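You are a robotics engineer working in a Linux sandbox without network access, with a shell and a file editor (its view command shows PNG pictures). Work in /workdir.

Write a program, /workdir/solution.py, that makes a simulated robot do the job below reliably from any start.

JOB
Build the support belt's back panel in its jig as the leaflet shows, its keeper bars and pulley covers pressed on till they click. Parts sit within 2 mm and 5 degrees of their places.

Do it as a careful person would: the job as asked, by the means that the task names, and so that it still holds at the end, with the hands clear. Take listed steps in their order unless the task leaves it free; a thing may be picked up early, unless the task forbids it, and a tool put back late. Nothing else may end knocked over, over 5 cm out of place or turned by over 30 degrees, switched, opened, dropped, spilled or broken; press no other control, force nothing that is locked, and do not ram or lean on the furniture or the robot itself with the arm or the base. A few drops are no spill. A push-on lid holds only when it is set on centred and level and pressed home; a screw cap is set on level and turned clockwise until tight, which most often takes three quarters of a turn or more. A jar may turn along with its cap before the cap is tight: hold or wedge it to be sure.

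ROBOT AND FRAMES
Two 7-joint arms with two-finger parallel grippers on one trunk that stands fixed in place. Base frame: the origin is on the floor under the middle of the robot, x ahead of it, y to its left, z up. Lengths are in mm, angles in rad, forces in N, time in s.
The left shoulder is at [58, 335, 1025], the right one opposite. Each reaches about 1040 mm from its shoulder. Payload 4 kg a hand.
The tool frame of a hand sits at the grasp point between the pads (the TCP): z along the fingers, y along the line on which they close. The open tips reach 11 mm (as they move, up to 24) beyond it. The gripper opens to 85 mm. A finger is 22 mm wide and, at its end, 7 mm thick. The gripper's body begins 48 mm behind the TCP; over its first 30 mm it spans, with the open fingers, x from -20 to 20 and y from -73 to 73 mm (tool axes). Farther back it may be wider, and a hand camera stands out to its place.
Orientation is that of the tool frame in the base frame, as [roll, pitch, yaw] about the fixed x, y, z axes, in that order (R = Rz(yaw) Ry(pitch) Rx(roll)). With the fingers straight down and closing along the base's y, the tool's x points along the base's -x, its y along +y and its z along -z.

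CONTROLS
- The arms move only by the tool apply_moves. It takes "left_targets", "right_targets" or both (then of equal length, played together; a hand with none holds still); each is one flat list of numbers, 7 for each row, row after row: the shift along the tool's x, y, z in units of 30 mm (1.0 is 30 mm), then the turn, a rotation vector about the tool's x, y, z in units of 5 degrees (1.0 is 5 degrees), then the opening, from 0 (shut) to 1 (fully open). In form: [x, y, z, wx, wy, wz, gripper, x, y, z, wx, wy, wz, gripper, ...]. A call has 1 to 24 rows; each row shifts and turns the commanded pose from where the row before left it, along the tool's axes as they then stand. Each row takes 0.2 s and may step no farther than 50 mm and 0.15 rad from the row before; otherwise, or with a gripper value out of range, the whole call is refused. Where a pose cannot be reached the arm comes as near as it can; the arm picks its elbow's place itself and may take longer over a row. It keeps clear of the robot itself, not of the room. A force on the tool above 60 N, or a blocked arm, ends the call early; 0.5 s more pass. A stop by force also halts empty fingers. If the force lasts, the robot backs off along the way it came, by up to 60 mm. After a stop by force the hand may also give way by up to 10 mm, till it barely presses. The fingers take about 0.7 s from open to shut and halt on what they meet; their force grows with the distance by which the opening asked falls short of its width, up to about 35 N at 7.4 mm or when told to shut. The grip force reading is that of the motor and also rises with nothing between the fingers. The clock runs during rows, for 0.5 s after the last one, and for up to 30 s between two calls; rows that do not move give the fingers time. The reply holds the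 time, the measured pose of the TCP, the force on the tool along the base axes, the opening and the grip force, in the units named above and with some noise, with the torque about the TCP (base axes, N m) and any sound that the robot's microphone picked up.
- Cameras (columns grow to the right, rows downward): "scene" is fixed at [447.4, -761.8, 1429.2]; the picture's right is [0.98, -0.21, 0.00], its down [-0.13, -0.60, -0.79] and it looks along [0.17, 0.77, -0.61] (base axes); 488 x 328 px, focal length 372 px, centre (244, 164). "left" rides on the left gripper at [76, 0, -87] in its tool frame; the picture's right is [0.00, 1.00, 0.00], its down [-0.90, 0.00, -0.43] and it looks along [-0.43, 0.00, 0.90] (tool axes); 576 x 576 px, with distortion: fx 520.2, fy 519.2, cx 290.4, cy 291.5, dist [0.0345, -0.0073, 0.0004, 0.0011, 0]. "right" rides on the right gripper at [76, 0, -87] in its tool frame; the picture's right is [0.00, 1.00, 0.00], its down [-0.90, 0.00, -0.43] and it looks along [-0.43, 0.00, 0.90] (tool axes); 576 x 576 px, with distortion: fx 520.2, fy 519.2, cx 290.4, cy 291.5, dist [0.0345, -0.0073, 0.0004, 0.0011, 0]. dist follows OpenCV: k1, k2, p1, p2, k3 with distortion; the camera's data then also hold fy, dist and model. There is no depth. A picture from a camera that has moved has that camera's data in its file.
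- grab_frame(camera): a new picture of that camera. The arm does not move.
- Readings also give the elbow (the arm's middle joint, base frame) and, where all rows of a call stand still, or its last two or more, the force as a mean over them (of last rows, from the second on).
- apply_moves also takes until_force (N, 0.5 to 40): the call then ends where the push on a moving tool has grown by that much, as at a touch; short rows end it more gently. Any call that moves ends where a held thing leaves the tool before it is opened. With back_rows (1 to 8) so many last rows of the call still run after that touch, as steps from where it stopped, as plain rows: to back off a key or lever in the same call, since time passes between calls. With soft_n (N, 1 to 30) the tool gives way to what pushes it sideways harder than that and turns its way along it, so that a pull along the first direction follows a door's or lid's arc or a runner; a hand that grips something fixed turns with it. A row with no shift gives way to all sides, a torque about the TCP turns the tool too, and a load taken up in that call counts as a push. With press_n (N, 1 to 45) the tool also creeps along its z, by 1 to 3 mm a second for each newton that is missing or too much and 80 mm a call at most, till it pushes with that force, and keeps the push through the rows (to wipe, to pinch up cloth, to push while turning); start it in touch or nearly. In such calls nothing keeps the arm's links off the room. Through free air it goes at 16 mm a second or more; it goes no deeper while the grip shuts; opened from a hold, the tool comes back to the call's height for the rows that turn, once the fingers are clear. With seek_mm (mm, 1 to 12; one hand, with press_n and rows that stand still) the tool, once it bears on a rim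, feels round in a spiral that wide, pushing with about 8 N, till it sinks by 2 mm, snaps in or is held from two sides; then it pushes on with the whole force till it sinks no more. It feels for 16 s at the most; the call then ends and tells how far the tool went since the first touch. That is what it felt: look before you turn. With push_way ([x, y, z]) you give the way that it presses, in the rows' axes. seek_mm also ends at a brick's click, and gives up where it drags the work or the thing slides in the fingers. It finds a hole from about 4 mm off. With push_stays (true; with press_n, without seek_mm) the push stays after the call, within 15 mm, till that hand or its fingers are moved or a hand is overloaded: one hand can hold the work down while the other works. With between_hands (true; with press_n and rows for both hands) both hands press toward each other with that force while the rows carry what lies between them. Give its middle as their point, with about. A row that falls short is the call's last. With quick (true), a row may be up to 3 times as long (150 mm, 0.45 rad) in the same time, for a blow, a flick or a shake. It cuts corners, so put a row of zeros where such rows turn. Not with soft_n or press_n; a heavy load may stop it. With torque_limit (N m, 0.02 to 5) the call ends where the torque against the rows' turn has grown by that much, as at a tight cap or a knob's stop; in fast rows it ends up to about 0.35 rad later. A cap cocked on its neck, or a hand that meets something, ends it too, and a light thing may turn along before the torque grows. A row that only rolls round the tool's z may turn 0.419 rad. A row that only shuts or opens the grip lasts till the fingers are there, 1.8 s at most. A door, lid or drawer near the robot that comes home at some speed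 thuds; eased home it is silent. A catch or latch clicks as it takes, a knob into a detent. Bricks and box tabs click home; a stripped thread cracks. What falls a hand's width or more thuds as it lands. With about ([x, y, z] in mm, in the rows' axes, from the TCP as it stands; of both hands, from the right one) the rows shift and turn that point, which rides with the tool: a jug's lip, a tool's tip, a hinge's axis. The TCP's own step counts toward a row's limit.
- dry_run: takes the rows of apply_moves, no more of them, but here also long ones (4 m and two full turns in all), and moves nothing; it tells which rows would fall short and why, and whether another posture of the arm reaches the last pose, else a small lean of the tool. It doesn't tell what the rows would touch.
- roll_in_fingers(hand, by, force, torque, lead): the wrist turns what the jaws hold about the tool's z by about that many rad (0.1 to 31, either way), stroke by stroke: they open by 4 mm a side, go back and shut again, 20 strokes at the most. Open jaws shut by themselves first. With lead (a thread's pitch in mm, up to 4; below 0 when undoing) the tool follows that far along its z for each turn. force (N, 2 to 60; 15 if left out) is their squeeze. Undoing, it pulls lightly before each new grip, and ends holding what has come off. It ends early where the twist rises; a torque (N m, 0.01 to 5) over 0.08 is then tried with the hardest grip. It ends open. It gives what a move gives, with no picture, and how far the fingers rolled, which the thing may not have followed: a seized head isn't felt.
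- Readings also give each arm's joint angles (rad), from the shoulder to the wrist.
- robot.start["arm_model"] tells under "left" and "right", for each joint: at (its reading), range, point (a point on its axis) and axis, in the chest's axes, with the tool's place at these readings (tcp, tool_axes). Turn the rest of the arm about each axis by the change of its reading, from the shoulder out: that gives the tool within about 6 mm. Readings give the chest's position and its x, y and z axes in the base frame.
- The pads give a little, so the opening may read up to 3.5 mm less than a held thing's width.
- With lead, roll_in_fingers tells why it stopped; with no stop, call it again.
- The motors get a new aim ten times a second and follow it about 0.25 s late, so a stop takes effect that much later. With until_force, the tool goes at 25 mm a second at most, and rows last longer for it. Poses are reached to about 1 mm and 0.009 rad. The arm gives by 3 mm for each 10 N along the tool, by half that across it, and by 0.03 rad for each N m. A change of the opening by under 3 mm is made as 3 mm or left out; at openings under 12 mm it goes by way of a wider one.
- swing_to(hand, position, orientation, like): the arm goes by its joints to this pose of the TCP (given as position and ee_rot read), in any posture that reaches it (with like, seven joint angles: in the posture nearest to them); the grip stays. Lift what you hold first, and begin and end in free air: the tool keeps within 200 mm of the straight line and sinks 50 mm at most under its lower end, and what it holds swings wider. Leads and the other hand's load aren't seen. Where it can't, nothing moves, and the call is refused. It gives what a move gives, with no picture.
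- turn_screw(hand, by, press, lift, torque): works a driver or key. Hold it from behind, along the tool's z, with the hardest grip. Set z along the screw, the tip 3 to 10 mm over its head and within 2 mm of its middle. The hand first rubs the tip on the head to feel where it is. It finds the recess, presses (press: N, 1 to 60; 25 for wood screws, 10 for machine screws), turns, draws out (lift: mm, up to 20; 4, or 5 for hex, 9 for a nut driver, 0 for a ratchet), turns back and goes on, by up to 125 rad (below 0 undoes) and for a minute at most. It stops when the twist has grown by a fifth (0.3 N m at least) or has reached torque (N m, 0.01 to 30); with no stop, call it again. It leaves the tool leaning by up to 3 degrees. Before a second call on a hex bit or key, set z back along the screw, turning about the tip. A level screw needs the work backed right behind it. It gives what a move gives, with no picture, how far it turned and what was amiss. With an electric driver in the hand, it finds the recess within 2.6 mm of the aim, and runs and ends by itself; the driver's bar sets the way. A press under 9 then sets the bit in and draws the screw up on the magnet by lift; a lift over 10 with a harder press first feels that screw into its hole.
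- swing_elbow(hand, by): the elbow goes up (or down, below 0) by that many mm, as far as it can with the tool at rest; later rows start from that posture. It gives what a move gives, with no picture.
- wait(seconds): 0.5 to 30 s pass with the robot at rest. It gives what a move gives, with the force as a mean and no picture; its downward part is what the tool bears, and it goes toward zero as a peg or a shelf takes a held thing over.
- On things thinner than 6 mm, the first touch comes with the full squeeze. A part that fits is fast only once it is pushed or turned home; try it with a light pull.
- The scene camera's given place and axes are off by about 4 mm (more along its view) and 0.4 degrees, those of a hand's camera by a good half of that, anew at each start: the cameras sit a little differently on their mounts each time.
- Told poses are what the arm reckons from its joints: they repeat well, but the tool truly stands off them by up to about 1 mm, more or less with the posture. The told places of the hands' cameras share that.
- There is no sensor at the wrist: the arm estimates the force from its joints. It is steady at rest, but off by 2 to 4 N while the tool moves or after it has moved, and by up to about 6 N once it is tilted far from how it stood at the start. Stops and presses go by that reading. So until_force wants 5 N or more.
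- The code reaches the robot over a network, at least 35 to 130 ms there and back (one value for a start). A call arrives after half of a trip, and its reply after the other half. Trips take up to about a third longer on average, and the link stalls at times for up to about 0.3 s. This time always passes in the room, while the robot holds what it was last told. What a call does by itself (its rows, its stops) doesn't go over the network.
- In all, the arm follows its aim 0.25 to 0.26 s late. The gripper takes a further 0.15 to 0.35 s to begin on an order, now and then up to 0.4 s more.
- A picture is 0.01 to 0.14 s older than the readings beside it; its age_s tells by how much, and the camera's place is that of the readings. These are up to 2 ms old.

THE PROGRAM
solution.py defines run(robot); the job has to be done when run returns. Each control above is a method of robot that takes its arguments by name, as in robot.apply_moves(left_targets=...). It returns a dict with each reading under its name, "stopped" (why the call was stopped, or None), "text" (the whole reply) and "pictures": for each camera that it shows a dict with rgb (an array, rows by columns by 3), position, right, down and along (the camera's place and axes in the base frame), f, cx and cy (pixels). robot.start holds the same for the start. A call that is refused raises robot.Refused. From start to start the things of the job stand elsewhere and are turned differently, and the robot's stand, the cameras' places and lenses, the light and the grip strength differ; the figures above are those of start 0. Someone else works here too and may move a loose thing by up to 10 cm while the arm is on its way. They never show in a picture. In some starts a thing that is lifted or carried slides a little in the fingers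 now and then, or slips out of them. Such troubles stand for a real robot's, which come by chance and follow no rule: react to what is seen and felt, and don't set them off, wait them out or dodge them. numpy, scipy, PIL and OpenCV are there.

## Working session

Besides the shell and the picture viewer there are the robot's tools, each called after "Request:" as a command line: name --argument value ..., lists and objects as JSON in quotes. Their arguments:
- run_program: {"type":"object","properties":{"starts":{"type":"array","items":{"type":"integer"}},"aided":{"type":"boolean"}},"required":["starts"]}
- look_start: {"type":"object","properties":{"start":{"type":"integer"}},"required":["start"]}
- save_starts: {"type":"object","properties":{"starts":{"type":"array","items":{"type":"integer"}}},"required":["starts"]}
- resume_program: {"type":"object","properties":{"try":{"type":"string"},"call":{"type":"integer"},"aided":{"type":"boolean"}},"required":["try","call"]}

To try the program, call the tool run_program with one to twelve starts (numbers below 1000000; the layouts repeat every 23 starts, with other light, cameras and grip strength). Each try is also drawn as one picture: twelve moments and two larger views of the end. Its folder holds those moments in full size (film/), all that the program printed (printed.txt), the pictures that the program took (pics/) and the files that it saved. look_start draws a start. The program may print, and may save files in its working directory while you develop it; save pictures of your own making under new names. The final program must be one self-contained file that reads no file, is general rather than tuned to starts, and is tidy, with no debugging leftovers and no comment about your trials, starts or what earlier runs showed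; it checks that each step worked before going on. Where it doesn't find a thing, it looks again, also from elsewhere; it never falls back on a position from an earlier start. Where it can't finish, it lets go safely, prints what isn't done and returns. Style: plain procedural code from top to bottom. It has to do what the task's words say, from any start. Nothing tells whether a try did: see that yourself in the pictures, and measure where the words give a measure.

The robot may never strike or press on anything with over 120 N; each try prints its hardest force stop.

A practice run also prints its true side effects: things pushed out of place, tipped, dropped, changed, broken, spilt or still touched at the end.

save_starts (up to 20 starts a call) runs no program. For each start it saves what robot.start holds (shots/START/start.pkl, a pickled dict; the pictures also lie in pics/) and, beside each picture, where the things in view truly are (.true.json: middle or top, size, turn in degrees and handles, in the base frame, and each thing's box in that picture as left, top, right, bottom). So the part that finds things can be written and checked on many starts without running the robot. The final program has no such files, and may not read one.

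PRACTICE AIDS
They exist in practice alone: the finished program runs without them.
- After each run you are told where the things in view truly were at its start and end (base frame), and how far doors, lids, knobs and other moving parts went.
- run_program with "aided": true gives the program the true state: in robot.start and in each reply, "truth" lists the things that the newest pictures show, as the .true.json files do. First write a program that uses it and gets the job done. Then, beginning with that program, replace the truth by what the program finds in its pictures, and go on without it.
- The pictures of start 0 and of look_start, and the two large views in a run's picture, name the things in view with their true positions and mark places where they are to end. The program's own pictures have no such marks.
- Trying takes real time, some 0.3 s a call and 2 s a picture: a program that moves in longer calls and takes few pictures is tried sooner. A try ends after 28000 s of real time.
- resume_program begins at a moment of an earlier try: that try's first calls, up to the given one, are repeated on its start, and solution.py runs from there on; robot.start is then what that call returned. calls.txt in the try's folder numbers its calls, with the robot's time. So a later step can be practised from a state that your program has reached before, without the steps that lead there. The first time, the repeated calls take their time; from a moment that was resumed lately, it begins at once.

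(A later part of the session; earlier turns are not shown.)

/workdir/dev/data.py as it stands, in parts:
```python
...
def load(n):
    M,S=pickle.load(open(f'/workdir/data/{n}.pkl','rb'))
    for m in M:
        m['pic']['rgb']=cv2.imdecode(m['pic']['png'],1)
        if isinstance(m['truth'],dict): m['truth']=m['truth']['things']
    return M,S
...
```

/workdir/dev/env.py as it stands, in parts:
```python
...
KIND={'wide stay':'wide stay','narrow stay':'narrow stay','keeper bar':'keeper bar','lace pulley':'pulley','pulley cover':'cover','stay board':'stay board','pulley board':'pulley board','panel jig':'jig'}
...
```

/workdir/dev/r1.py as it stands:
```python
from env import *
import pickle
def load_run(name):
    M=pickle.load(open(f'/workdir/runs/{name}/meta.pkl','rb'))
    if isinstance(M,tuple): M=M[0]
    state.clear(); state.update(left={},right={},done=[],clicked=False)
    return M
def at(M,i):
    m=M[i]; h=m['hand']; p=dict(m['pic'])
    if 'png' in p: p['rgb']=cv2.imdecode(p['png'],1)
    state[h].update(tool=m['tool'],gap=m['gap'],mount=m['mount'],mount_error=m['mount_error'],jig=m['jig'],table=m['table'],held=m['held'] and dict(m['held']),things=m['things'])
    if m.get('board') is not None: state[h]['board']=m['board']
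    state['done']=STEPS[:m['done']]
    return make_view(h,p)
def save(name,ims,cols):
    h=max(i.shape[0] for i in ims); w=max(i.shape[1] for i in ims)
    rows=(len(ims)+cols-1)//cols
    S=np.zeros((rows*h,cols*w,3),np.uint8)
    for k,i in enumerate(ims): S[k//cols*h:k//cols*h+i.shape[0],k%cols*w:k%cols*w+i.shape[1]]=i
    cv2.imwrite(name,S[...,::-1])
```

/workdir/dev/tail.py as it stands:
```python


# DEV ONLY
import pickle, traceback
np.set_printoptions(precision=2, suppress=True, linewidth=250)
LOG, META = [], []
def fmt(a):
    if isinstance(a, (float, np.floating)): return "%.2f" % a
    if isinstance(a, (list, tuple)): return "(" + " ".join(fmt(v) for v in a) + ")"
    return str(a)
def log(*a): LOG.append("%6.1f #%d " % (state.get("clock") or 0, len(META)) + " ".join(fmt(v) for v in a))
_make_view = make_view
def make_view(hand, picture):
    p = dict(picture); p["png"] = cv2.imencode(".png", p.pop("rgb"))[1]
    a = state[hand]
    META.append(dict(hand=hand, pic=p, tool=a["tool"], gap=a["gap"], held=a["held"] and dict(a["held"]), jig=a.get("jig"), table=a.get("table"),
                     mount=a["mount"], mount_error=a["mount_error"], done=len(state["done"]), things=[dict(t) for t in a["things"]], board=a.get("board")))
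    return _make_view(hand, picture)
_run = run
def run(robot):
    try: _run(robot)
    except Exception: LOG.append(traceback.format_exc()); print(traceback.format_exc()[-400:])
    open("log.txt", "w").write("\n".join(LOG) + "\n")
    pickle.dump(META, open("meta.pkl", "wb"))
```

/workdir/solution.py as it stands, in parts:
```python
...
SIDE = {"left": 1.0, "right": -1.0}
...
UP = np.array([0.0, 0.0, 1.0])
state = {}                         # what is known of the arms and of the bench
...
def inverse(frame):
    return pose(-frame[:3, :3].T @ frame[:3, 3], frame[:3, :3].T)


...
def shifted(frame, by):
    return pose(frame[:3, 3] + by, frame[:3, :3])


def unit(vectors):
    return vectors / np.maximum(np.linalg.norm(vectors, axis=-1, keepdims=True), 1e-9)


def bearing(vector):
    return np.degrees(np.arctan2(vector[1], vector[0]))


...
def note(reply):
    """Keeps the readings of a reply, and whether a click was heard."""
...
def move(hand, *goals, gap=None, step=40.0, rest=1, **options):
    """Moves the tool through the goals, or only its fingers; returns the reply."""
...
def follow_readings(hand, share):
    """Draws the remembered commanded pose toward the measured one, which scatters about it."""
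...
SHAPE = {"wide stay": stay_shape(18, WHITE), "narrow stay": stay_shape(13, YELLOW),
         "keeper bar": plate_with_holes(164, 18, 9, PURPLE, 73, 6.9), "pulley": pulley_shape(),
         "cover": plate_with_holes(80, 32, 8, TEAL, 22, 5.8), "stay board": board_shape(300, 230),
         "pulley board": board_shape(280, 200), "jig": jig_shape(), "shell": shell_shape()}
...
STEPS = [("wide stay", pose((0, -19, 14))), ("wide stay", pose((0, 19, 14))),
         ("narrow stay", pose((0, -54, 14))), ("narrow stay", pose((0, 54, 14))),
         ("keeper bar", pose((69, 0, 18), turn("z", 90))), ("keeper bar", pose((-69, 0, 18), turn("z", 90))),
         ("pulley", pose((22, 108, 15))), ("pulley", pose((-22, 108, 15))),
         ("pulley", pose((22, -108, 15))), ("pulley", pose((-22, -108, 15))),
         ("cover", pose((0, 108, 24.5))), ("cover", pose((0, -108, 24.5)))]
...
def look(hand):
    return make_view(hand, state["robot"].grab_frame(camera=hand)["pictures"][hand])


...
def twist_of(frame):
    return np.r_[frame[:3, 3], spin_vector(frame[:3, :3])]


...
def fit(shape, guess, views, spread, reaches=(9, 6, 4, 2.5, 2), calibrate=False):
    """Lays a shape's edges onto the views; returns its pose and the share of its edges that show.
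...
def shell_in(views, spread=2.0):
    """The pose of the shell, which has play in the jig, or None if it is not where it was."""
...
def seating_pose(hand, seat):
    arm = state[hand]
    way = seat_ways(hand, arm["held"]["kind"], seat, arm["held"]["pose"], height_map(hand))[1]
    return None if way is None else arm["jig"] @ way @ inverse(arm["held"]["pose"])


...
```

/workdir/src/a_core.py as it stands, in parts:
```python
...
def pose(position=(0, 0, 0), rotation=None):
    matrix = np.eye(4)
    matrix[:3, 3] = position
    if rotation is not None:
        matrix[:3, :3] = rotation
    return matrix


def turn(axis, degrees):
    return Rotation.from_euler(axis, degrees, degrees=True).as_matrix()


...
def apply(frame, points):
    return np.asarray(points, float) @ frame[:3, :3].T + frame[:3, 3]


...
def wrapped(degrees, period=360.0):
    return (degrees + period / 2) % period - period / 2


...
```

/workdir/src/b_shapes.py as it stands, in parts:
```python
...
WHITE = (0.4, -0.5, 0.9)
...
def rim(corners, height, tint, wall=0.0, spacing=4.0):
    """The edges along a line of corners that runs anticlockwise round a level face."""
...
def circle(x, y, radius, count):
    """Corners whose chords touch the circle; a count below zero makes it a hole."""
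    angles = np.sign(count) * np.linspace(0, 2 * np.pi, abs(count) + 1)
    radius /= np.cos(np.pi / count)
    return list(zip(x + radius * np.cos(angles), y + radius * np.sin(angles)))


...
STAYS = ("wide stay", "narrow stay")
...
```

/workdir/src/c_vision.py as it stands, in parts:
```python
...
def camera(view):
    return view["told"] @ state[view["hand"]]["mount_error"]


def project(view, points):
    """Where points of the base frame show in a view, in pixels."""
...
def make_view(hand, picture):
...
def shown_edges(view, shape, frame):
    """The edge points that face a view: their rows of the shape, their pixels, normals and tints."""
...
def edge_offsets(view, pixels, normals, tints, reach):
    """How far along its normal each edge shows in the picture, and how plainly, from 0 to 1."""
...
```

View /tmp/a.png

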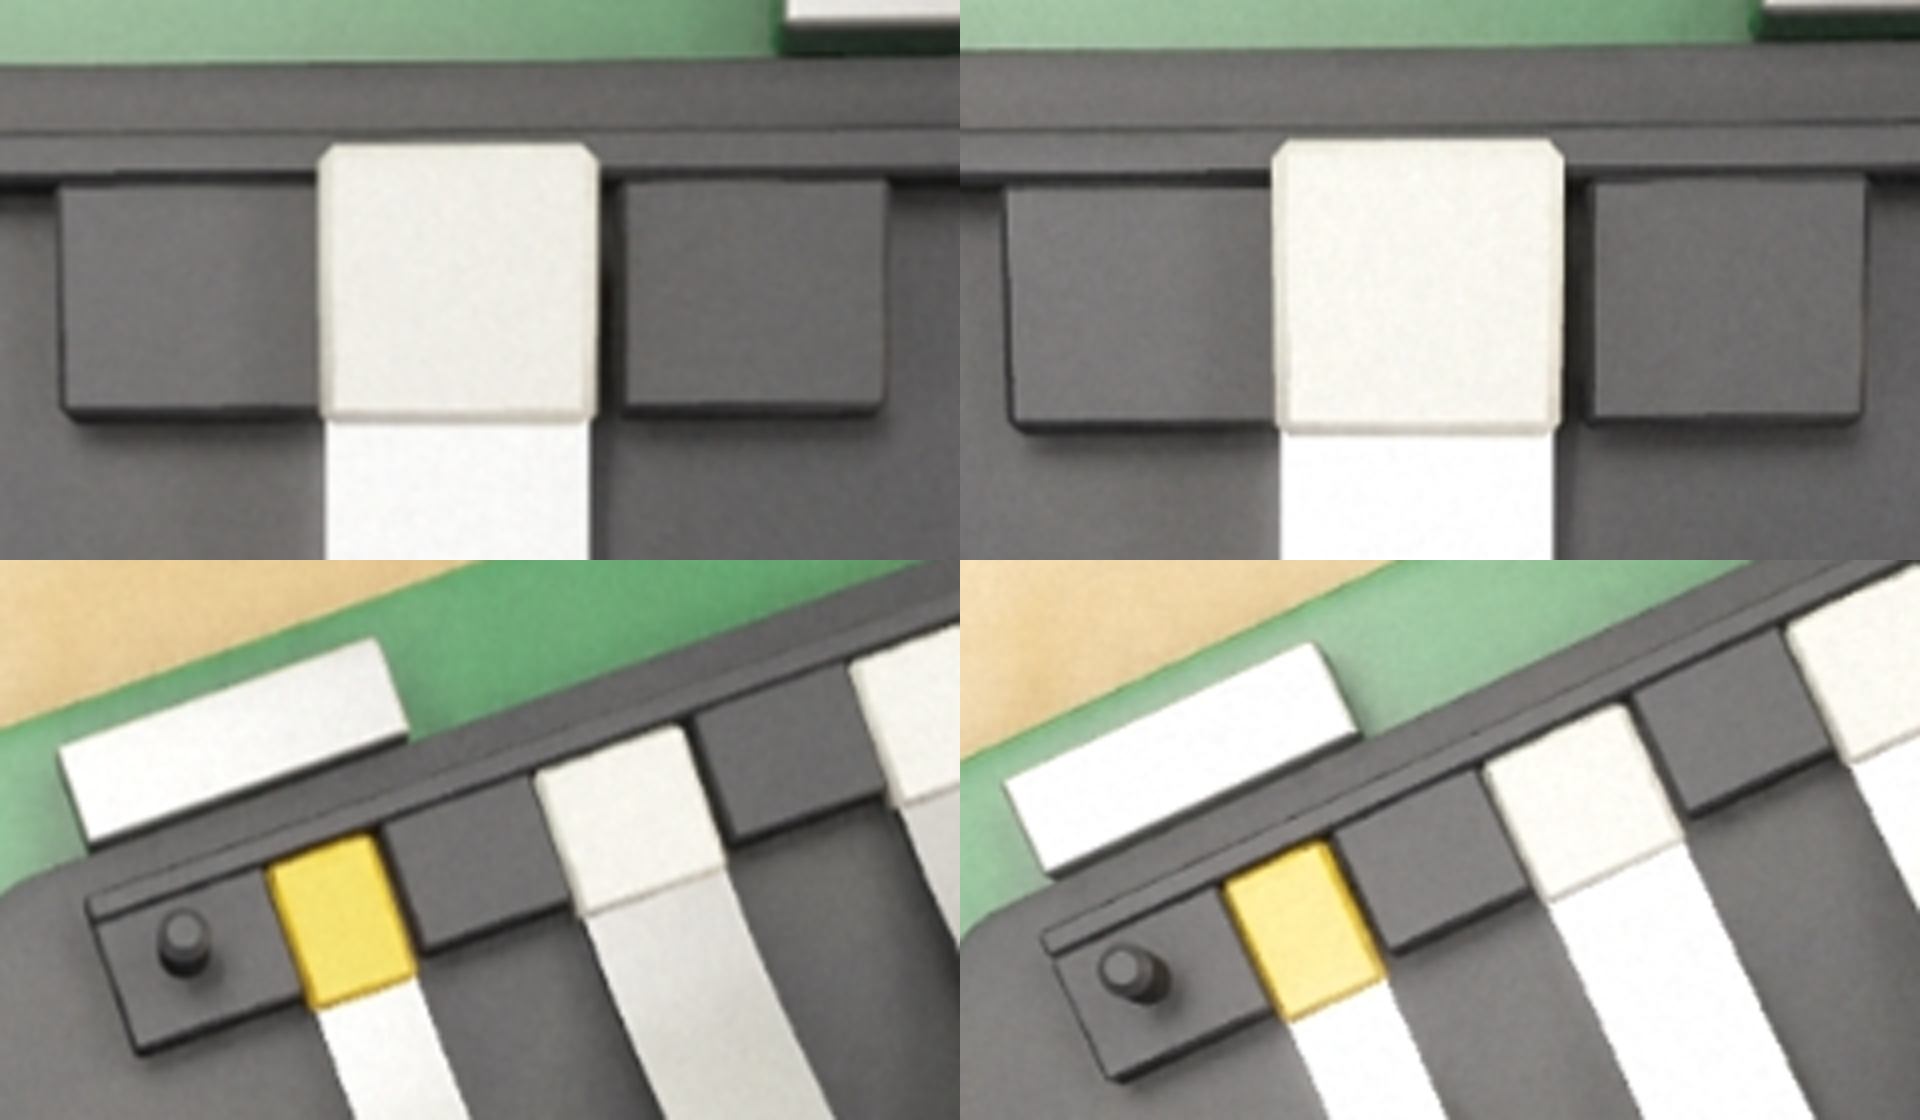

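```bash
cd /workdir && cat > dev/mk.py <<'EOF'
"""mk.py RUN PICINDEX BODYFILE: builds a solution that resumes with the state at that picture."""
import sys,pickle,glob,base64
import numpy as np
run,i,body=sys.argv[1],int(sys.argv[2]),sys.argv[3]
M=pickle.load(open(f'/workdir/runs/{run}/meta.pkl','rb'))
calls=[l.split() for l in open(f'/workdir/runs/{run}/calls.txt')]
grabs=[c for c in calls if c[-1]=='grab_frame']
print('call',grabs[i-len(M)])
S={'done':M[i]['done']}
def plain(v):
    if isinstance(v,np.ndarray): return ('A',v.tolist())
    if isinstance(v,dict): return {k:plain(x) for k,x in v.items()}
    if isinstance(v,list): return [plain(x) for x in v]
    if isinstance(v,np.generic): return v.item()
    return v
for h in ('left','right'):
    ms=[m for m in M[:i+1] if m['hand']==h]
    later=[m for m in M if m['hand']==h and m['table'] is not None]
    m=ms[-1] if ms and ms[-1]['table'] is not None else later[0]
    S[h]=plain({k:m[k] for k in ('held','jig','table','mount','mount_error','things','board') if m[k] is not None})
src=''.join(open(f).read() for f in sorted(glob.glob('/workdir/src/*.py')))
src+=f'''
SAVED={S!r}
def unplain(v):
    if isinstance(v,tuple): return np.array(v[1])
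    if isinstance(v,dict): return {{k:unplain(x) for k,x in v.items()}}
    if isinstance(v,list): return [unplain(x) for x in v]
    return v
def restore(robot):
    start=dict(robot.start)
    state.clear(); state.update(robot=robot, left={{}}, right={{}}, clicked=False, done=list(STEPS[:SAVED['done']]))
    note(robot.start)
    for hand in SIDE:
        arm=state[hand]; arm.update(aim=arm["tool"].copy(), opening=arm['gap'], held=None, things=[])
        arm.update(unplain(SAVED[hand]))
        if arm['held']: arm['opening']=0
'''+open(body).read()+open('/workdir/dev/tail.py').read()
open('/workdir/solution.py','w').write(src)
EOF
cat > dev/x1.py <<'EOF'
def show(tag,r,hand):
    a=state[hand]; extra=[l for l in r['text'].split('\n') if not l.startswith(('left_','right_','chest','clock','truth','left joints','right joints'))]
    log(tag,a['tool'][:3,3],a['force'],round(a['gap'],1),r['stopped'],' | '.join(extra)[:700])
def run(robot):
    restore(robot); hand='left'; arm=state[hand]; seat=STEPS[0][1]
    view=look(hand); held=arm['held']; guess=view['tool']@held['pose']
    frame,s=fit(SHAPE['wide stay'],guess,[view],(1.5,0.8,0.05,0.05,0.05,0.4)); c=twist_of(inverse(guess)@frame); log(c[:3],np.degrees(c[3:]),s)
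    held['pose']=inverse(view['tool'])@frame
    shell_in([view],2.5)
    for aside in ((0,0),(2,0),(0,2),(-1.5,-1.5),(0,0),(-2,1),(1.5,-2)):
        tool=seating_pose(hand,seat)
        move(hand,shifted(tool,7*UP),step=6)
        view=look(hand); guess=view['tool']@held['pose']
        frame,s=fit(SHAPE['wide stay'],guess,[view],(1.5,0.8,0.05,0.05,0.05,0.4)); c=twist_of(inverse(guess)@frame); log('held',c[:3],np.degrees(c[3:]),s)
        held['pose']=inverse(view['tool'])@frame
        shell_in([view],1.0); log('shell',arm['jig'][:3,3],bearing(arm['jig'][:3,0]))
        tool=seating_pose(hand,seat); a=np.r_[aside,0]
        r=move(hand,shifted(tool,a+6*UP),shifted(tool,a-0.5*UP),step=1.5,until_force=6)
        log('aside',aside,'down',arm['tool'][:3,3]-tool[:3,3],arm['force'])
        if arm['tool'][2,3]-tool[2,3]>1.2:
            way=-UP
            r=move(hand,rest=2,press_n=8,seek_mm=3,push_way=[float(v) for v in unit(way) @ arm["aim"][:3, :3]])
            follow_readings(hand,1.0)
            show('seek',r,hand); log('  now',arm['tool'][:3,3]-tool[:3,3])
        look(hand)
        move(hand,shifted(arm['aim'],8*UP),step=3)
EOF
python dev/mk.py 011_start0 16 dev/x1.py
```

```text
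call ['55', '92.7', 's', 'grab_frame']
```

Request:
resume_program --try "011_start0" --call 54

```text
start 0: the program ran to its end; ended at 174 s after 39 calls; force stops 0; side effects: panel wide b is still touched; picture: runs/012_start0/film.png
truly, at the start (base frame, mm): wide stay middle [621.0, 396.0, 755.0], turned -86.0 degrees; wide stay middle [615.0, 310.0, 755.0], turned -87.0 degrees; narrow stay middle [612.0, 364.0, 755.0], turned -87.0 degrees; narrow stay middle [618.0, 258.0, 755.0], turned -87.0 degrees; lace pulley middle [763.0, -177.0, 751.0], turned -161.0 degrees; lace pulley middle [577.0, -254.0, 752.0], turned -136.0 degrees; lace pulley middle [595.0, -308.0, 752.0], turned -139.0 degrees; lace pulley middle [574.0, -183.0, 752.0], turned 64.0 degrees; keeper bar middle [733.0, 345.0, 752.0], turned -87.0 degrees; pulley cover middle [674.0, -248.0, 752.0], turned -79.0 degrees; keeper bar middle [811.0, 409.0, 752.0], turned 109.0 degrees; pulley cover middle [743.0, -334.0, 752.0], turned 145.0 degrees; stay board middle [668.0, 341.0, 744.0], turned -87.0 degrees; pulley board middle [690.0, -280.0, 744.0], turned -90.0 degrees
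truly, at the end (base frame, mm): wide stay middle [621.0, 396.0, 755.0], turned -86.0 degrees; wide stay middle [720.0, -16.0, 772.0], turned -90.0 degrees; narrow stay middle [612.0, 364.0, 755.0], turned -87.0 degrees; narrow stay middle [618.0, 258.0, 755.0], turned -87.0 degrees; lace pulley middle [763.0, -177.0, 751.0], turned -161.0 degrees; lace pulley middle [577.0, -254.0, 752.0], turned -136.0 degrees; lace pulley middle [595.0, -308.0, 752.0], turned -139.0 degrees; pulley cover middle [674.0, -248.0, 752.0], turned -79.0 degrees; keeper bar middle [811.0, 409.0, 752.0], turned 109.0 degrees; pulley cover middle [743.0, -334.0, 752.0], turned 145.0 degrees; back shell middle [719.0, 4.0, 760.0], turned -90.0 degrees; panel jig middle [720.0, 5.0, 748.0], turned -90.0 degrees; leaflet middle [964.0, 12.0, 873.0], turned -90.0 degrees; pulley board middle [690.0, -280.0, 744.0], turned -90.0 degrees; stay board middle [668.0, 341.0, 744.0], turned -87.0 degrees
```

```bash
cd /workdir; cat runs/012_start0/log.txt | cut -c1-600
```

```text
  92.7 #1 [-0.22 -0.69 -0.  ] [ 0.   -0.    0.22] 0.80
  94.5 #2 held [ 0.   -0.01 -0.  ] [ 0.   -0.    0.02] 0.83
  94.5 #2 shell [720.51   5.35 739.69] -0.09
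  96.9 #2   move left [717.8 -13.3 789.9] off [ 0.09 -0.38  2.85] stopped in row 8 (left hand): the force on the tool changed by as much as was asked; the c
  96.9 #2 aside (0 0) down [ 0.09 -0.38  2.35] [ 2.  -0.8  1.4]
 114.1 #2   move left [716.2  -7.3 789.2] off [-1.6  6.  -0.7] 
 114.1 #2 seek [716.2  -7.3 789.2] [ 4.1 -6.2  6.2] 18.50 None the left tool went since the first touch: [-1.8, 5.8, -0.9]
 114.1 #2   now [-1.51  5.62  1.65]
 115.5 #3   move left [715.5  -6.8 790.4] off [-0.7  0.5 -6.8] 
 116.6 #3   move left [715.   -9.3 794.1] off [-2.71  3.62 -0.45] 
 116.6 #4 held [-0.    1.13 -0.  ] [-0.   -0.   -0.23] 0.18
 116.6 #4 shell [720.8    5.99 739.65] 0.30
 119.1 #4   move left [719.3 -11.9 791. ] off [-0.88  1.53  3.98] stopped in row 9 (left hand): the force on the tool changed by as much as was asked; the c
 119.1 #4 aside (2 0) down [1.12 1.53 3.48] [ 0.4 -0.2  0.6]
 136.4 #4   move left [713.7 -10.5 788.1] off [-5.6  1.4 -2.9] 
 136.4 #4 seek [713.7 -10.5 788.1] [ 3.5 -2.2  8.7] 18.00 None the left tool went since the first touch: [-5.4, 1.5, -1.1]
 136.4 #4   now [-4.48  2.93  0.58]
 137.8 #5   move left [711.1 -10.3 788.1] off [-2.6  0.2 -8. ] 
 139.0 #5   move left [717.4 -10.9 794.1] off [-0.78  2.53 -0.42] 
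 139.0 #6 held [-1.09 -1.25  0.  ] [-0.   -0.   -1.19] 0.69
 139.0 #6 shell [720.79   5.77 740.13] 0.34
 141.3 #6   move left [718.6  -8.8 790.2] off [-0.62  1.65  2.71] stopped in row 8 (left hand): the force on the tool changed by as much as was asked; the c
 141.3 #6 aside (0 2) down [-0.62  3.65  2.21] [ 1.6 -0.5  1.7]
 154.0 #6   move left [716.  -15.8 784.5] off [-2.6 -7.  -5.7] stopped in row 2 (left hand): it sank and bears again, or is held from two sides; the comm
 154.0 #6 seek [716.  -15.8 784.5] [1.1 0.4 2.3] 18.00 stopped in row 2 (left hand): it sank and bears again, or is held from two sides; the commanded pose is now the measured one the left tool went since the first touch: [-2.7, -7.1, -5.5] | stopped in row 2 (left hand): it sank and bears again, or is held from two sides; the commanded pose is now the measured one
 154.0 #6   now [-3.22 -3.35 -3.49]
 156.3 #8 held [0.55 0.14 0.  ] [-0.  -0.   0.2] 0.63
 156.3 #8 shell [719.89   4.97 740.25] -0.03
 158.8 #8 aside (-1.50 -1.50) down [-2.19 -1.99 -0.68] [ 1.  -0.1  1.4]
 161.1 #10 held [0.02 0.   0.  ] [-0.   -0.    0.05] 0.63
 161.1 #10 shell [719.72   5.07 740.15] -0.06
 163.1 #10 aside (0 0) down [-0.38 -0.01  1.11] [0.5 0.4 4.7]
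 165.4 #12 held [ 0.99 -0.04  0.  ] [-0.   -0.    0.04] 0.63
 165.4 #12 shell [719.88   5.2  740.48] -0.07
 167.9 #12 aside (-2 1) down [-1.34  0.61  0.78] [ 1.  -0.1  4.5]
 170.2 #14 held [ 0.01 -0.01  0.  ] [-0.  -0.   0.1] 0.66
 170.2 #14 shell [719.5    4.42 740.87] -0.01
 172.8 #14 aside (1.50 -2) down [ 0.64 -2.09 -0.1 ] [2.1 0.4 3.6]
```

```bash
cd /workdir && cat > dev/r5.py <<'EOF'
from r1 import *
M=load_run('011_start0')
first=[i for i in range(1,len(M)) if M[i]['held'] and not M[i-1]['held']]
for i in first:
    v=at(M,i); held=state[v['hand']]['held']; kind=held['kind']
    g=v['tool']@held['pose']
    f,s=fit(SHAPE[kind],g,[v],(2,0.8,0.05,0.05,0.05,0.4)); c=twist_of(inverse(g)@f)
    f2,s2=fit(SHAPE[kind],f,[v],(3,0.8,3,1,5,0.4)); c2=twist_of(inverse(g)@f2)
    print(i,kind,c[:3],np.degrees(c[3:]),round(s,2),'| loose',c2[:3],np.degrees(c2[3:]),round(s2,2))
    if kind in STAYS and i in (first[0],first[1],first[-12]):
        rows,px,nn,tt=shown_edges(v,SHAPE[kind],f); off,pl=edge_offsets(v,px,nn,tt,4)
        sg=np.sign(apply(inverse(f),camera(v)[:3,3])[0] or 1)
        for r,o,p in sorted(zip(rows.tolist(),off,pl)): 
            if i==first[0]: print('   ',np.round(r[:3],1),round(o,2),round(p,2))
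EOF
cd dev && python r5.py
```

```text
16 wide stay [-0.22 -0.69  0.  ] [ 0.   -0.    0.22] 0.79 | loose [-1.35 -0.75  0.29] [-0.12 -2.87  0.18] 0.89
    [-46.   -8.6   5.1] -0.45 0.98
    [-42.   -8.6   5.8] -0.37 0.98
    [-42.    8.6   5.8] -0.05 0.93
    [-38.   -8.6   6.6] -0.16 0.98
    [-38.    8.6   6.6] -0.23 0.97
    [-34.   -8.6   7.6] -0.03 0.99
    [-34.    8.6   7.6] -0.45 0.95
    [-30.   -8.6   8.7] -0.11 0.98
    [-30.    8.6   8.7] -0.35 0.91
    [-26.   -8.6   9.8] -0.26 0.98
    [-26.    8.6   9.8] -0.01 0.93
    [-22.    8.6  10.9] -0.41 0.85
    [-18.    8.6  12. ] -0.31 0.62
    [-14.    8.6  12.9] 3.26 0.83
    [-10.    8.6  13.6] 1.98 0.81
    [18.   8.6 12. ] -0.11 1.0
    [22.  -8.6 10.9] 0.13 1.0
    [22.   8.6 10.9] -0.06 0.99
    [26.  -8.6  9.8] -0.07 1.0
    [26.   8.6  9.8] 0.22 0.99
    [30.  -8.6  8.7] 0.27 1.0
    [30.   8.6  8.7] 0.31 0.99
    [34.  -8.6  7.6] 0.09 1.0
    [34.   8.6  7.6] -0.34 1.0
    [38.  -8.6  6.6] 0.42 1.0
    [38.   8.6  6.6] -0.13 1.0
    [42.  -8.6  5.8] 0.39 1.0
    [42.   8.6  5.8] -0.04 1.0
    [46.  -8.6  5.1] -0.02 1.0
    [46.   8.6  5.1] 0.01 1.0
    [50.  -8.6  4.5] 0.1 1.0
    [50.   8.6  4.5] 0.03 1.0
    [54.  -8.6  4.1] 0.3 1.0
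    [54.   8.6  4.1] 0.09 1.0
    [58.8 -8.8  3.1] 1.43 0.99
    [58.8  8.8  3.1] 0.54 0.98
    [61.3 -8.8  3.1] 1.47 0.99
    [61.3  8.8  3.1] 0.61 0.99
    [63.8 -8.8  3.1] 1.54 0.99
    [63.8  8.8  3.1] 0.64 0.99
    [66.4 -8.8  3.1] 1.65 0.99
    [66.4  8.8  3.1] 0.63 0.99
    [68.9 -8.8  3.1] 1.68 0.99
    [68.9  8.8  3.1] 0.65 0.99
    [71.4 -8.8  3.1] 1.78 0.99
    [71.4  8.8  3.1] 0.62 0.99
    [73.9 -8.8  3.1] 1.51 0.99
    [73.9  8.8  3.1] 0.43 0.98
    [75.2 -7.5  3.1] -0.05 0.99
    [75.2 -5.   3.1] -0.02 1.0
    [75.2 -2.5  3.1] -0.0 0.99
    [75.2  0.   3.1] 0.02 0.99
    [75.2  2.5  3.1] 0.04 0.99
    [75.2  5.   3.1] 0.0 0.99
    [75.2  7.5  3.1] -0.05 0.99
29 wide stay [ 1.6  -0.72  0.  ] [-0.   -0.   -0.21] 0.8 | loose [ 0.46 -0.75  0.54] [-0.29 -2.41 -0.23] 0.87
42 wide stay [ 1.07 -0.7   0.  ] [ 0.   -0.   -0.05] 0.8 | loose [-0.12 -0.67  0.5 ] [ 0.08 -2.66  0.01] 0.88
57 wide stay [-0.6  -0.73 -0.  ] [-0.  -0.  -0.1] 0.82 | loose [-1.55 -0.73  0.26] [-0.14 -2.42 -0.02] 0.91
70 wide stay [-0.54 -0.71 -0.  ] [ 0.   -0.   -0.07] 0.83 | loose [-1.5  -0.73  0.18] [-0.13 -2.48 -0.07] 0.92
83 wide stay [-0.72 -0.71 -0.  ] [-0. -0. -0.] 0.81 | loose [-1.81 -0.72  0.3 ] [-0.07 -2.69  0.06] 0.91
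96 wide stay [-0.68 -0.75  0.  ] [-0.   -0.   -0.18] 0.8 | loose [-1.77 -0.75  0.47] [-0.29 -2.58 -0.1 ] 0.92
109 narrow stay [-0.68 -0.68  0.  ] [ 0.  -0.   0.2] 0.75 | loose [-2.23 -0.59  0.21] [ 0.48 -4.43  0.17] 0.91
126 narrow stay [-0.51 -0.77  0.  ] [-0.   -0.   -0.07] 0.78 | loose [-1.65 -0.71 -0.15] [ 0.08 -3.39 -0.07] 0.9
139 narrow stay [ 0.68 -0.77  0.  ] [-0.  -0.  -0.3] 0.81 | loose [-0.44 -0.74 -0.14] [-0.15 -3.17 -0.29] 0.91
152 narrow stay [ 1.01 -0.77  0.  ] [-0.  -0.   0.2] 0.79 | loose [-0.33 -0.7  -0.24] [ 0.08 -3.93  0.19] 0.86
173 narrow stay [ 1.05 -0.84  0.  ] [ 0.   -0.    0.44] 0.73 | loose [ 0.18 -0.81  0.04] [ 0.09 -4.22  0.39] 0.89
186 narrow stay [-0.23 -0.74  0.  ] [-0.   -0.   -0.08] 0.79 | loose [-1.55 -0.68 -0.1 ] [ 0.07 -4.   -0.09] 0.89
199 keeper bar [ 1.23 -0.64  0.01] [ 0.   -0.01  0.13] 0.9 | loose [ 0.94 -0.66  0.3 ] [-0.03 -0.23  0.15] 0.91
207 keeper bar [ 0.85 -0.62 -0.  ] [-0.   -0.    0.01] 0.89 | loose [ 0.86 -0.64 -0.5 ] [-0.19 -0.52  0.01] 0.89
216 pulley [-1.51 -0.82 -0.  ] [0. 0. 0.] 0.56 | loose [-2.2  -0.89  4.02] [-0.08 -4.29 -0.  ] 0.73
221 pulley [-1.24 -0.98  0.  ] [0. 0. 0.] 0.57 | loose [-1.45 -1.05  2.21] [ 0.04 -3.94 -0.  ] 0.72
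226 pulley [-1.17 -0.52  0.  ] [ 0. -0. -0.] 0.53 | loose [-1.69 -0.88  4.05] [ 0.04 -4.41  0.  ] 0.75
231 pulley [-1.41 -0.79  0.  ] [-0. -0.  0.] 0.58 | loose [-2.1  -0.91  4.18] [-0.01 -4.35  0.  ] 0.73
236 pulley [-1.43 -0.59  0.  ] [ 0. -0. -0.] 0.49 | loose [-1.56 -0.94  2.82] [ 0.06 -4.54 -0.  ] 0.7
241 pulley [-1.17 -0.9  -0.  ] [0. 0. 0.] 0.59 | loose [-1.97 -0.91  4.19] [-0.08 -4.03 -0.  ] 0.72
246 pulley [-1.46 -0.48  0.  ] [ 0. -0. -0.] 0.45 | loose [-2.01 -0.86  4.15] [-0.02 -3.79 -0.  ] 0.79
251 pulley [-1.   -0.48 -0.  ] [-0. -0.  0.] 0.5 | loose [-1.65 -0.86  4.01] [ 0.02 -3.81  0.  ] 0.77
256 pulley [-1.73 -0.52  0.  ] [-0. -0.  0.] 0.52 | loose [-2.12 -0.91  2.41] [ 0.1  -2.67  0.  ] 0.73
```

```bash
cd /workdir && cat > dev/r6.py <<'EOF'
from r1 import *
M=load_run('011_start0')
cal={h:[m for m in M if m['hand']==h][-1] for h in SIDE}
N=pickle.load(open('/workdir/runs/010_start0/meta.pkl','rb'))[0]
for h in SIDE: print(h,twist_of(cal[h]['mount_error'])[:3],np.degrees(twist_of(cal[h]['mount_error'])[3:]), cal[h]['pic']['f'],cal[h]['pic']['cx'],cal[h]['pic']['cy'], [ (m['pic']['f'],m['pic']['cx']) for m in N if m['hand']==h][0])
for i,m in enumerate(N):
    tag=m['tag']; name=tag.split()[0]
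    if tag.split()[-1] in('grip','hover','above') and m['gap']>5:
        h=m['hand']
        state[h].update(tool=m['tool'],gap=m['gap'],mount=cal[h]['mount'],mount_error=cal[h]['mount_error'])
        p=dict(m['pic']); p['rgb']=cv2.imdecode(p['png'],1); v=make_view(h,p)
        c=[k for k in m['truth'] if name in k['name'] and 'board' not in k['name']]
        if not c: continue
        k=min(c,key=lambda k:np.linalg.norm(np.array(k['centre'][:2])-m['tool'][:2,3]))
        kind=KIND[k['name']]
        yaw=k['yaw']+(90 if k['size'][0]<k['size'][1] else 0)
        if kind=='pulley': yaw=0
        g=pose((*k['centre'][:2],k['foot_top_z'][0]),turn('z',wrapped(yaw,180)))
        f,s=fit(SHAPE[kind],g,[v],(2,2,0.05,0.05,0.05,1)); c=twist_of(inverse(g)@f)
        f2,s2=fit(SHAPE[kind],f,[v],(3,2,3,1,5,0.4)); c2=twist_of(inverse(g)@f2)
        print(i,tag,c[:3],np.degrees(c[3:]),round(s,2),'| loose',c2[:3],np.degrees(c2[3:]),round(s2,2))
EOF
cd dev && python r6.py
```

```text
left [-1.57  0.37  1.13] [ 0.05  0.11 -0.08] 520.2 290.4 291.5 (520.2, 290.4)
right [ 0.62  0.68 -8.41] [-0.05  0.05 -0.2 ] 520.2 290.4 291.5 (520.2, 290.4)
0 stay -19 above [0.36 0.82 0.01] [-0.    0.    0.46] 0.74 | loose [-0.28  0.71  1.22] [-0.55 -1.88  0.46] 0.77
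1 stay -19 grip [ 0.45  0.32 -0.  ] [ 0.   -0.    0.22] 0.83 | loose [-0.08  0.3  -0.12] [-0.13 -1.36  0.19] 0.88
2 stay -19 hover [1.36 0.69 0.  ] [ 0.   -0.    0.47] 0.83 | loose [-0.01  0.61  0.82] [-0.25 -2.51  0.42] 0.92
5 stay 19 above [ 0.49  0.48 -0.  ] [-0.   -0.    0.04] 0.74 | loose [ 0.36  0.43 -0.15] [-0.21 -0.45  0.06] 0.76
6 stay 19 grip [ 0.42  0.53 -0.  ] [-0.   -0.    0.13] 0.83 | loose [-0.52  0.51  0.23] [-0.12 -1.98  0.14] 0.88
7 stay 19 hover [0.46 0.71 0.  ] [-0.   -0.    0.12] 0.81 | loose [-0.96  0.75  1.34] [ 0.21 -2.23  0.16] 0.91
10 stay -54 above [0.95 1.26 0.  ] [ 0.   -0.    0.23] 0.83 | loose [0.   0.75 1.7 ] [ 0.04 -1.01  0.21] 0.86
15 stay 54 above [ 0.22  0.66 -0.  ] [ 0.   -0.    0.36] 0.77 | loose [-0.35  0.68  0.52] [ 0.12 -1.39  0.37] 0.77
16 stay 54 grip [1.12 0.32 0.  ] [ 0.   -0.    0.23] 0.85 | loose [-0.11  0.38 -0.51] [ 0.2  -3.52  0.16] 0.95
17 stay 54 hover [0.63 0.94 0.  ] [ 0.   -0.    0.25] 0.81 | loose [-0.8   1.01 -0.33] [ 0.29 -3.89  0.17] 0.92
20 bar near above [-0.91  0.53 -0.  ] [0.   0.   0.24] 0.92 | loose [-1.13  0.56  0.84] [0.12 0.35 0.25] 0.93
21 bar near grip [-0.18  0.12 -0.  ] [-0.    0.    0.38] 0.92 | loose [-0.03  0.12 -0.16] [0.   0.13 0.38] 0.92
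22 bar near hover [-0.46  0.63 -0.  ] [-0.   0.   0.3] 0.89 | loose [-0.3   0.63 -0.56] [-0.1  -0.25  0.28] 0.9
25 pulley 22 above [-1.4  -1.21  0.  ] [ 0.  0. -0.] 0.82 | loose [-1.36 -1.23  1.01] [-0.    0.98  0.  ] 0.85
26 pulley 22 grip [-1.35 -0.75  0.  ] [ 0.  0. -0.] 0.65 | loose [-1.5  -0.73  1.24] [0.06 3.69 0.  ] 0.74
27 pulley 22 hover [-0.82 -0.88  0.  ] [ 0.  0. -0.] 0.56 | loose [-0.63 -0.83  2.19] [-0.07  3.    0.  ] 0.74
30 pulley -22 above [-1.23 -1.34  0.  ] [ 0.  0. -0.] 0.8 | loose [-1.21 -1.35  1.17] [-0.01  1.24 -0.  ] 0.83
31 pulley -22 grip [-0.85 -0.6   0.  ] [-0.  0. -0.] 0.56 | loose [-1.23 -0.46  2.03] [-0.04  3.35  0.  ] 0.77
32 pulley -22 hover [-0.76 -1.12  0.  ] [0. 0. 0.] 0.49 | loose [-1.22 -1.11  2.7 ] [-0.06  3.97  0.  ] 0.81
37 cover above [-1.3  -0.76 -0.01] [-0.   -0.   -0.44] 0.94 | loose [-1.33 -0.78 -0.26] [-0.16 -0.09 -0.46] 0.95
38 cover grip [-1.33 -0.81 -0.01] [ 0.   -0.   -0.54] 0.89 | loose [-1.36 -0.8  -0.17] [ 0.13  0.16 -0.54] 0.9
39 cover hover [-1.04 -0.44  0.  ] [-0.   -0.    0.36] 0.91 | loose [-1.02 -0.46  0.13] [-0.15 -0.22  0.36] 0.91
```

```bash
cd /workdir && cat > dev/r7.py <<'EOF'
from r1 import *
M=load_run('011_start0')
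cal={h:[m for m in M if m['hand']==h][-1] for h in SIDE}
N=pickle.load(open('/workdir/runs/010_start0/meta.pkl','rb'))[0]
ims=[]
for i in (25,26,27,30,31,32):
    m=N[i]; h=m['hand']
    state[h].update(tool=m['tool'],gap=m['gap'],mount=cal[h]['mount'],mount_error=cal[h]['mount_error'])
    p=dict(m['pic']); p['rgb']=cv2.imdecode(p['png'],1); v=make_view(h,p)
    k=min([k for k in m['truth'] if 'lace' in k['name']],key=lambda k:np.linalg.norm(np.array(k['centre'][:2])-m['tool'][:2,3]))
    g=pose((*k['centre'][:2],k['foot_top_z'][0]))
    outer=rim(circle(0,0,12.2,32),9.0,WHITE,0)
    f,s=fit(outer,g,[v],(2,2,0.05,0.05,0.05,1))
    for sh in (outer,rim(circle(0,0,3.3,-12),9.0,WHITE)):
        rows,px,nn,tt=shown_edges(v,sh,f); off,pl=edge_offsets(v,px,nn,tt,5)
        d=np.linalg.norm(apply(f,(0,0,9))-camera(v)[:3,3])/520
        print(i,round(s,2),' '.join('%d:%.2f(%.1f)'%(bearing(r[:3]),o*d,q) for r,o,q in zip(rows,off,pl)))
    c=project(v,apply(f,(0,0,9))); 
    ims.append(cv2.resize(cv2.getRectSubPix(p['rgb'],(120,120),tuple(map(float,c))),None,fx=5,fy=5,interpolation=cv2.INTER_CUBIC))
save('/tmp/a.png',ims,3)
EOF
cd dev && python r7.py
```

```text
25 0.95 5:0.02(1.0) 16:0.02(1.0) 28:0.04(1.0) 39:-0.08(1.0) 50:-0.15(1.0) 61:-0.15(1.0) 73:-0.21(1.0) 84:-0.16(1.0) 95:-0.10(1.0) 106:-0.10(1.0) 118:-0.08(1.0) 129:-0.03(1.0) 140:-0.03(1.0) 151:-0.03(1.0) 163:0.01(1.0) 174:-0.02(1.0) -174:-0.02(1.0) -163:-0.00(1.0) -151:-0.05(1.0) -140:-0.01(1.0) -129:-0.03(1.0) -118:-0.07(1.0) -106:-0.07(1.0) -95:-0.09(1.0) -84:-0.21(1.0) -73:-0.19(1.0) -61:-0.20(1.0) -50:-0.09(1.0) -39:-0.12(1.0) -28:0.01(1.0) -16:-0.01(1.0) -5:-0.10(1.0)
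25 0.95 -14:0.23(1.0) -44:0.16(1.0) -74:0.49(1.0) -105:0.78(1.0) -135:-0.37(1.0) -165:-0.32(1.0) 165:1.29(1.0) 135:1.14(1.0) 105:0.79(1.0) 75:0.56(1.0) 45:0.42(1.0) 15:0.33(1.0)
26 0.83 5:0.36(1.0) 16:-0.08(1.0) 28:-0.02(1.0) 39:-0.13(1.0) 50:-0.20(1.0) 140:-0.03(0.9) 151:0.00(0.9) 163:0.04(1.0) 174:0.01(1.0) -174:0.01(1.0) -163:0.01(1.0) -151:-0.02(1.0) -140:-0.02(1.0) -129:-0.01(1.0) -118:-0.07(1.0) -61:-0.21(1.0) -50:-0.11(1.0) -39:0.04(1.0) -28:0.19(1.0) -16:0.06(1.0) -5:0.37(1.0)
26 0.83 -14:-0.20(1.0) -44:-0.33(1.0) -74:-0.36(0.9) -105:-0.36(0.9) -135:-0.30(0.9) -165:0.45(0.9) 165:-0.52(0.9) 135:-0.50(0.9) 105:-0.47(1.0) 75:-0.36(1.0) 45:-0.35(1.0) 15:-0.26(1.0)
27 0.83 5:0.31(1.0) 16:0.24(1.0) 28:0.05(1.0) 39:-0.18(1.0) 140:-0.04(0.9) 151:0.01(1.0) 163:0.04(1.0) 174:0.02(1.0) -174:0.02(1.0) -163:0.04(1.0) -151:0.04(1.0) -140:0.02(1.0) -129:0.03(1.0) -118:-0.02(1.0) -61:-0.17(1.0) -50:-0.15(1.0) -39:0.06(1.0) -28:0.20(1.0) -16:0.28(1.0) -5:0.31(1.0)
27 0.83 -14:-0.22(1.0) -44:-0.34(1.0) -74:0.31(1.0) -105:-0.43(1.0) -135:-0.50(0.9) -165:0.38(0.9) 165:-0.53(1.0) 135:-0.50(1.0) 105:-0.41(1.0) 75:-0.30(1.0) 45:-0.26(1.0) 15:-0.22(1.0)
30 0.95 5:-0.08(1.0) 16:0.03(1.0) 28:0.04(1.0) 39:-0.05(1.0) 50:-0.14(1.0) 61:-0.17(1.0) 73:-0.18(1.0) 84:-0.13(1.0) 95:-0.13(1.0) 106:-0.09(1.0) 118:-0.04(1.0) 129:-0.10(1.0) 140:-0.08(1.0) 151:-0.01(1.0) 163:-0.01(1.0) 174:-0.04(1.0) -174:-0.05(1.0) -163:-0.03(1.0) -151:0.01(1.0) -140:0.01(1.0) -129:-0.04(1.0) -118:-0.06(1.0) -106:-0.09(1.0) -95:-0.12(1.0) -84:-0.17(1.0) -73:-0.16(1.0) -61:-0.19(1.0) -50:-0.14(1.0) -39:-0.06(1.0) -28:-0.02(1.0) -16:0.03(1.0) -5:-0.10(1.0)
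30 0.95 -14:0.28(1.0) -44:0.24(1.0) -74:0.39(1.0) -105:0.74(1.0) -135:-0.38(1.0) -165:0.51(1.0) 165:0.41(1.0) 135:1.01(1.0) 105:0.82(1.0) 75:0.55(1.0) 45:0.47(1.0) 15:0.32(1.0)
31 0.82 5:0.29(1.0) 16:0.24(1.0) 28:0.14(1.0) 39:-0.04(1.0) 140:-0.03(0.9) 151:0.04(1.0) 163:0.04(1.0) 174:0.05(1.0) -174:0.05(1.0) -163:0.03(1.0) -151:0.05(1.0) -140:0.00(1.0) -129:0.03(1.0) -118:-0.07(1.0) -61:-0.26(1.0) -50:-0.02(1.0) -39:0.06(1.0) -28:0.18(1.0) -16:0.26(1.0) -5:0.28(1.0)
31 0.82 -14:-0.21(1.0) -44:-0.28(1.0) -74:-0.34(0.9) -105:-0.42(0.9) -135:-0.51(0.9) -165:0.26(0.9) 165:-0.55(0.9) 135:-0.55(1.0) 105:-0.43(1.0) 75:-0.33(1.0) 45:-0.24(1.0) 15:-0.23(1.0)
32 0.73 5:0.44(1.0) 16:0.39(1.0) 28:0.27(1.0) 39:0.12(1.0) 140:-0.01(0.9) 151:0.03(1.0) 163:0.02(1.0) 174:0.05(1.0) -174:0.08(1.0) -163:0.04(1.0) -151:0.05(1.0) -140:0.00(1.0) -129:0.06(1.0) -118:-0.04(1.0) -61:-0.17(1.0) -50:0.07(1.0) -39:0.17(1.0) -28:0.33(1.0) -16:0.40(1.0) -5:0.44(1.0)
32 0.73 -14:-0.34(1.0) -44:-0.39(1.0) -74:0.41(1.0) -105:-0.42(0.9) -135:0.34(0.9) -165:0.38(0.9) 165:-0.54(1.0) 135:-0.49(1.0) 105:-0.44(1.0) 75:-0.38(1.0) 45:-0.34(1.0) 15:-0.33(1.0)
```

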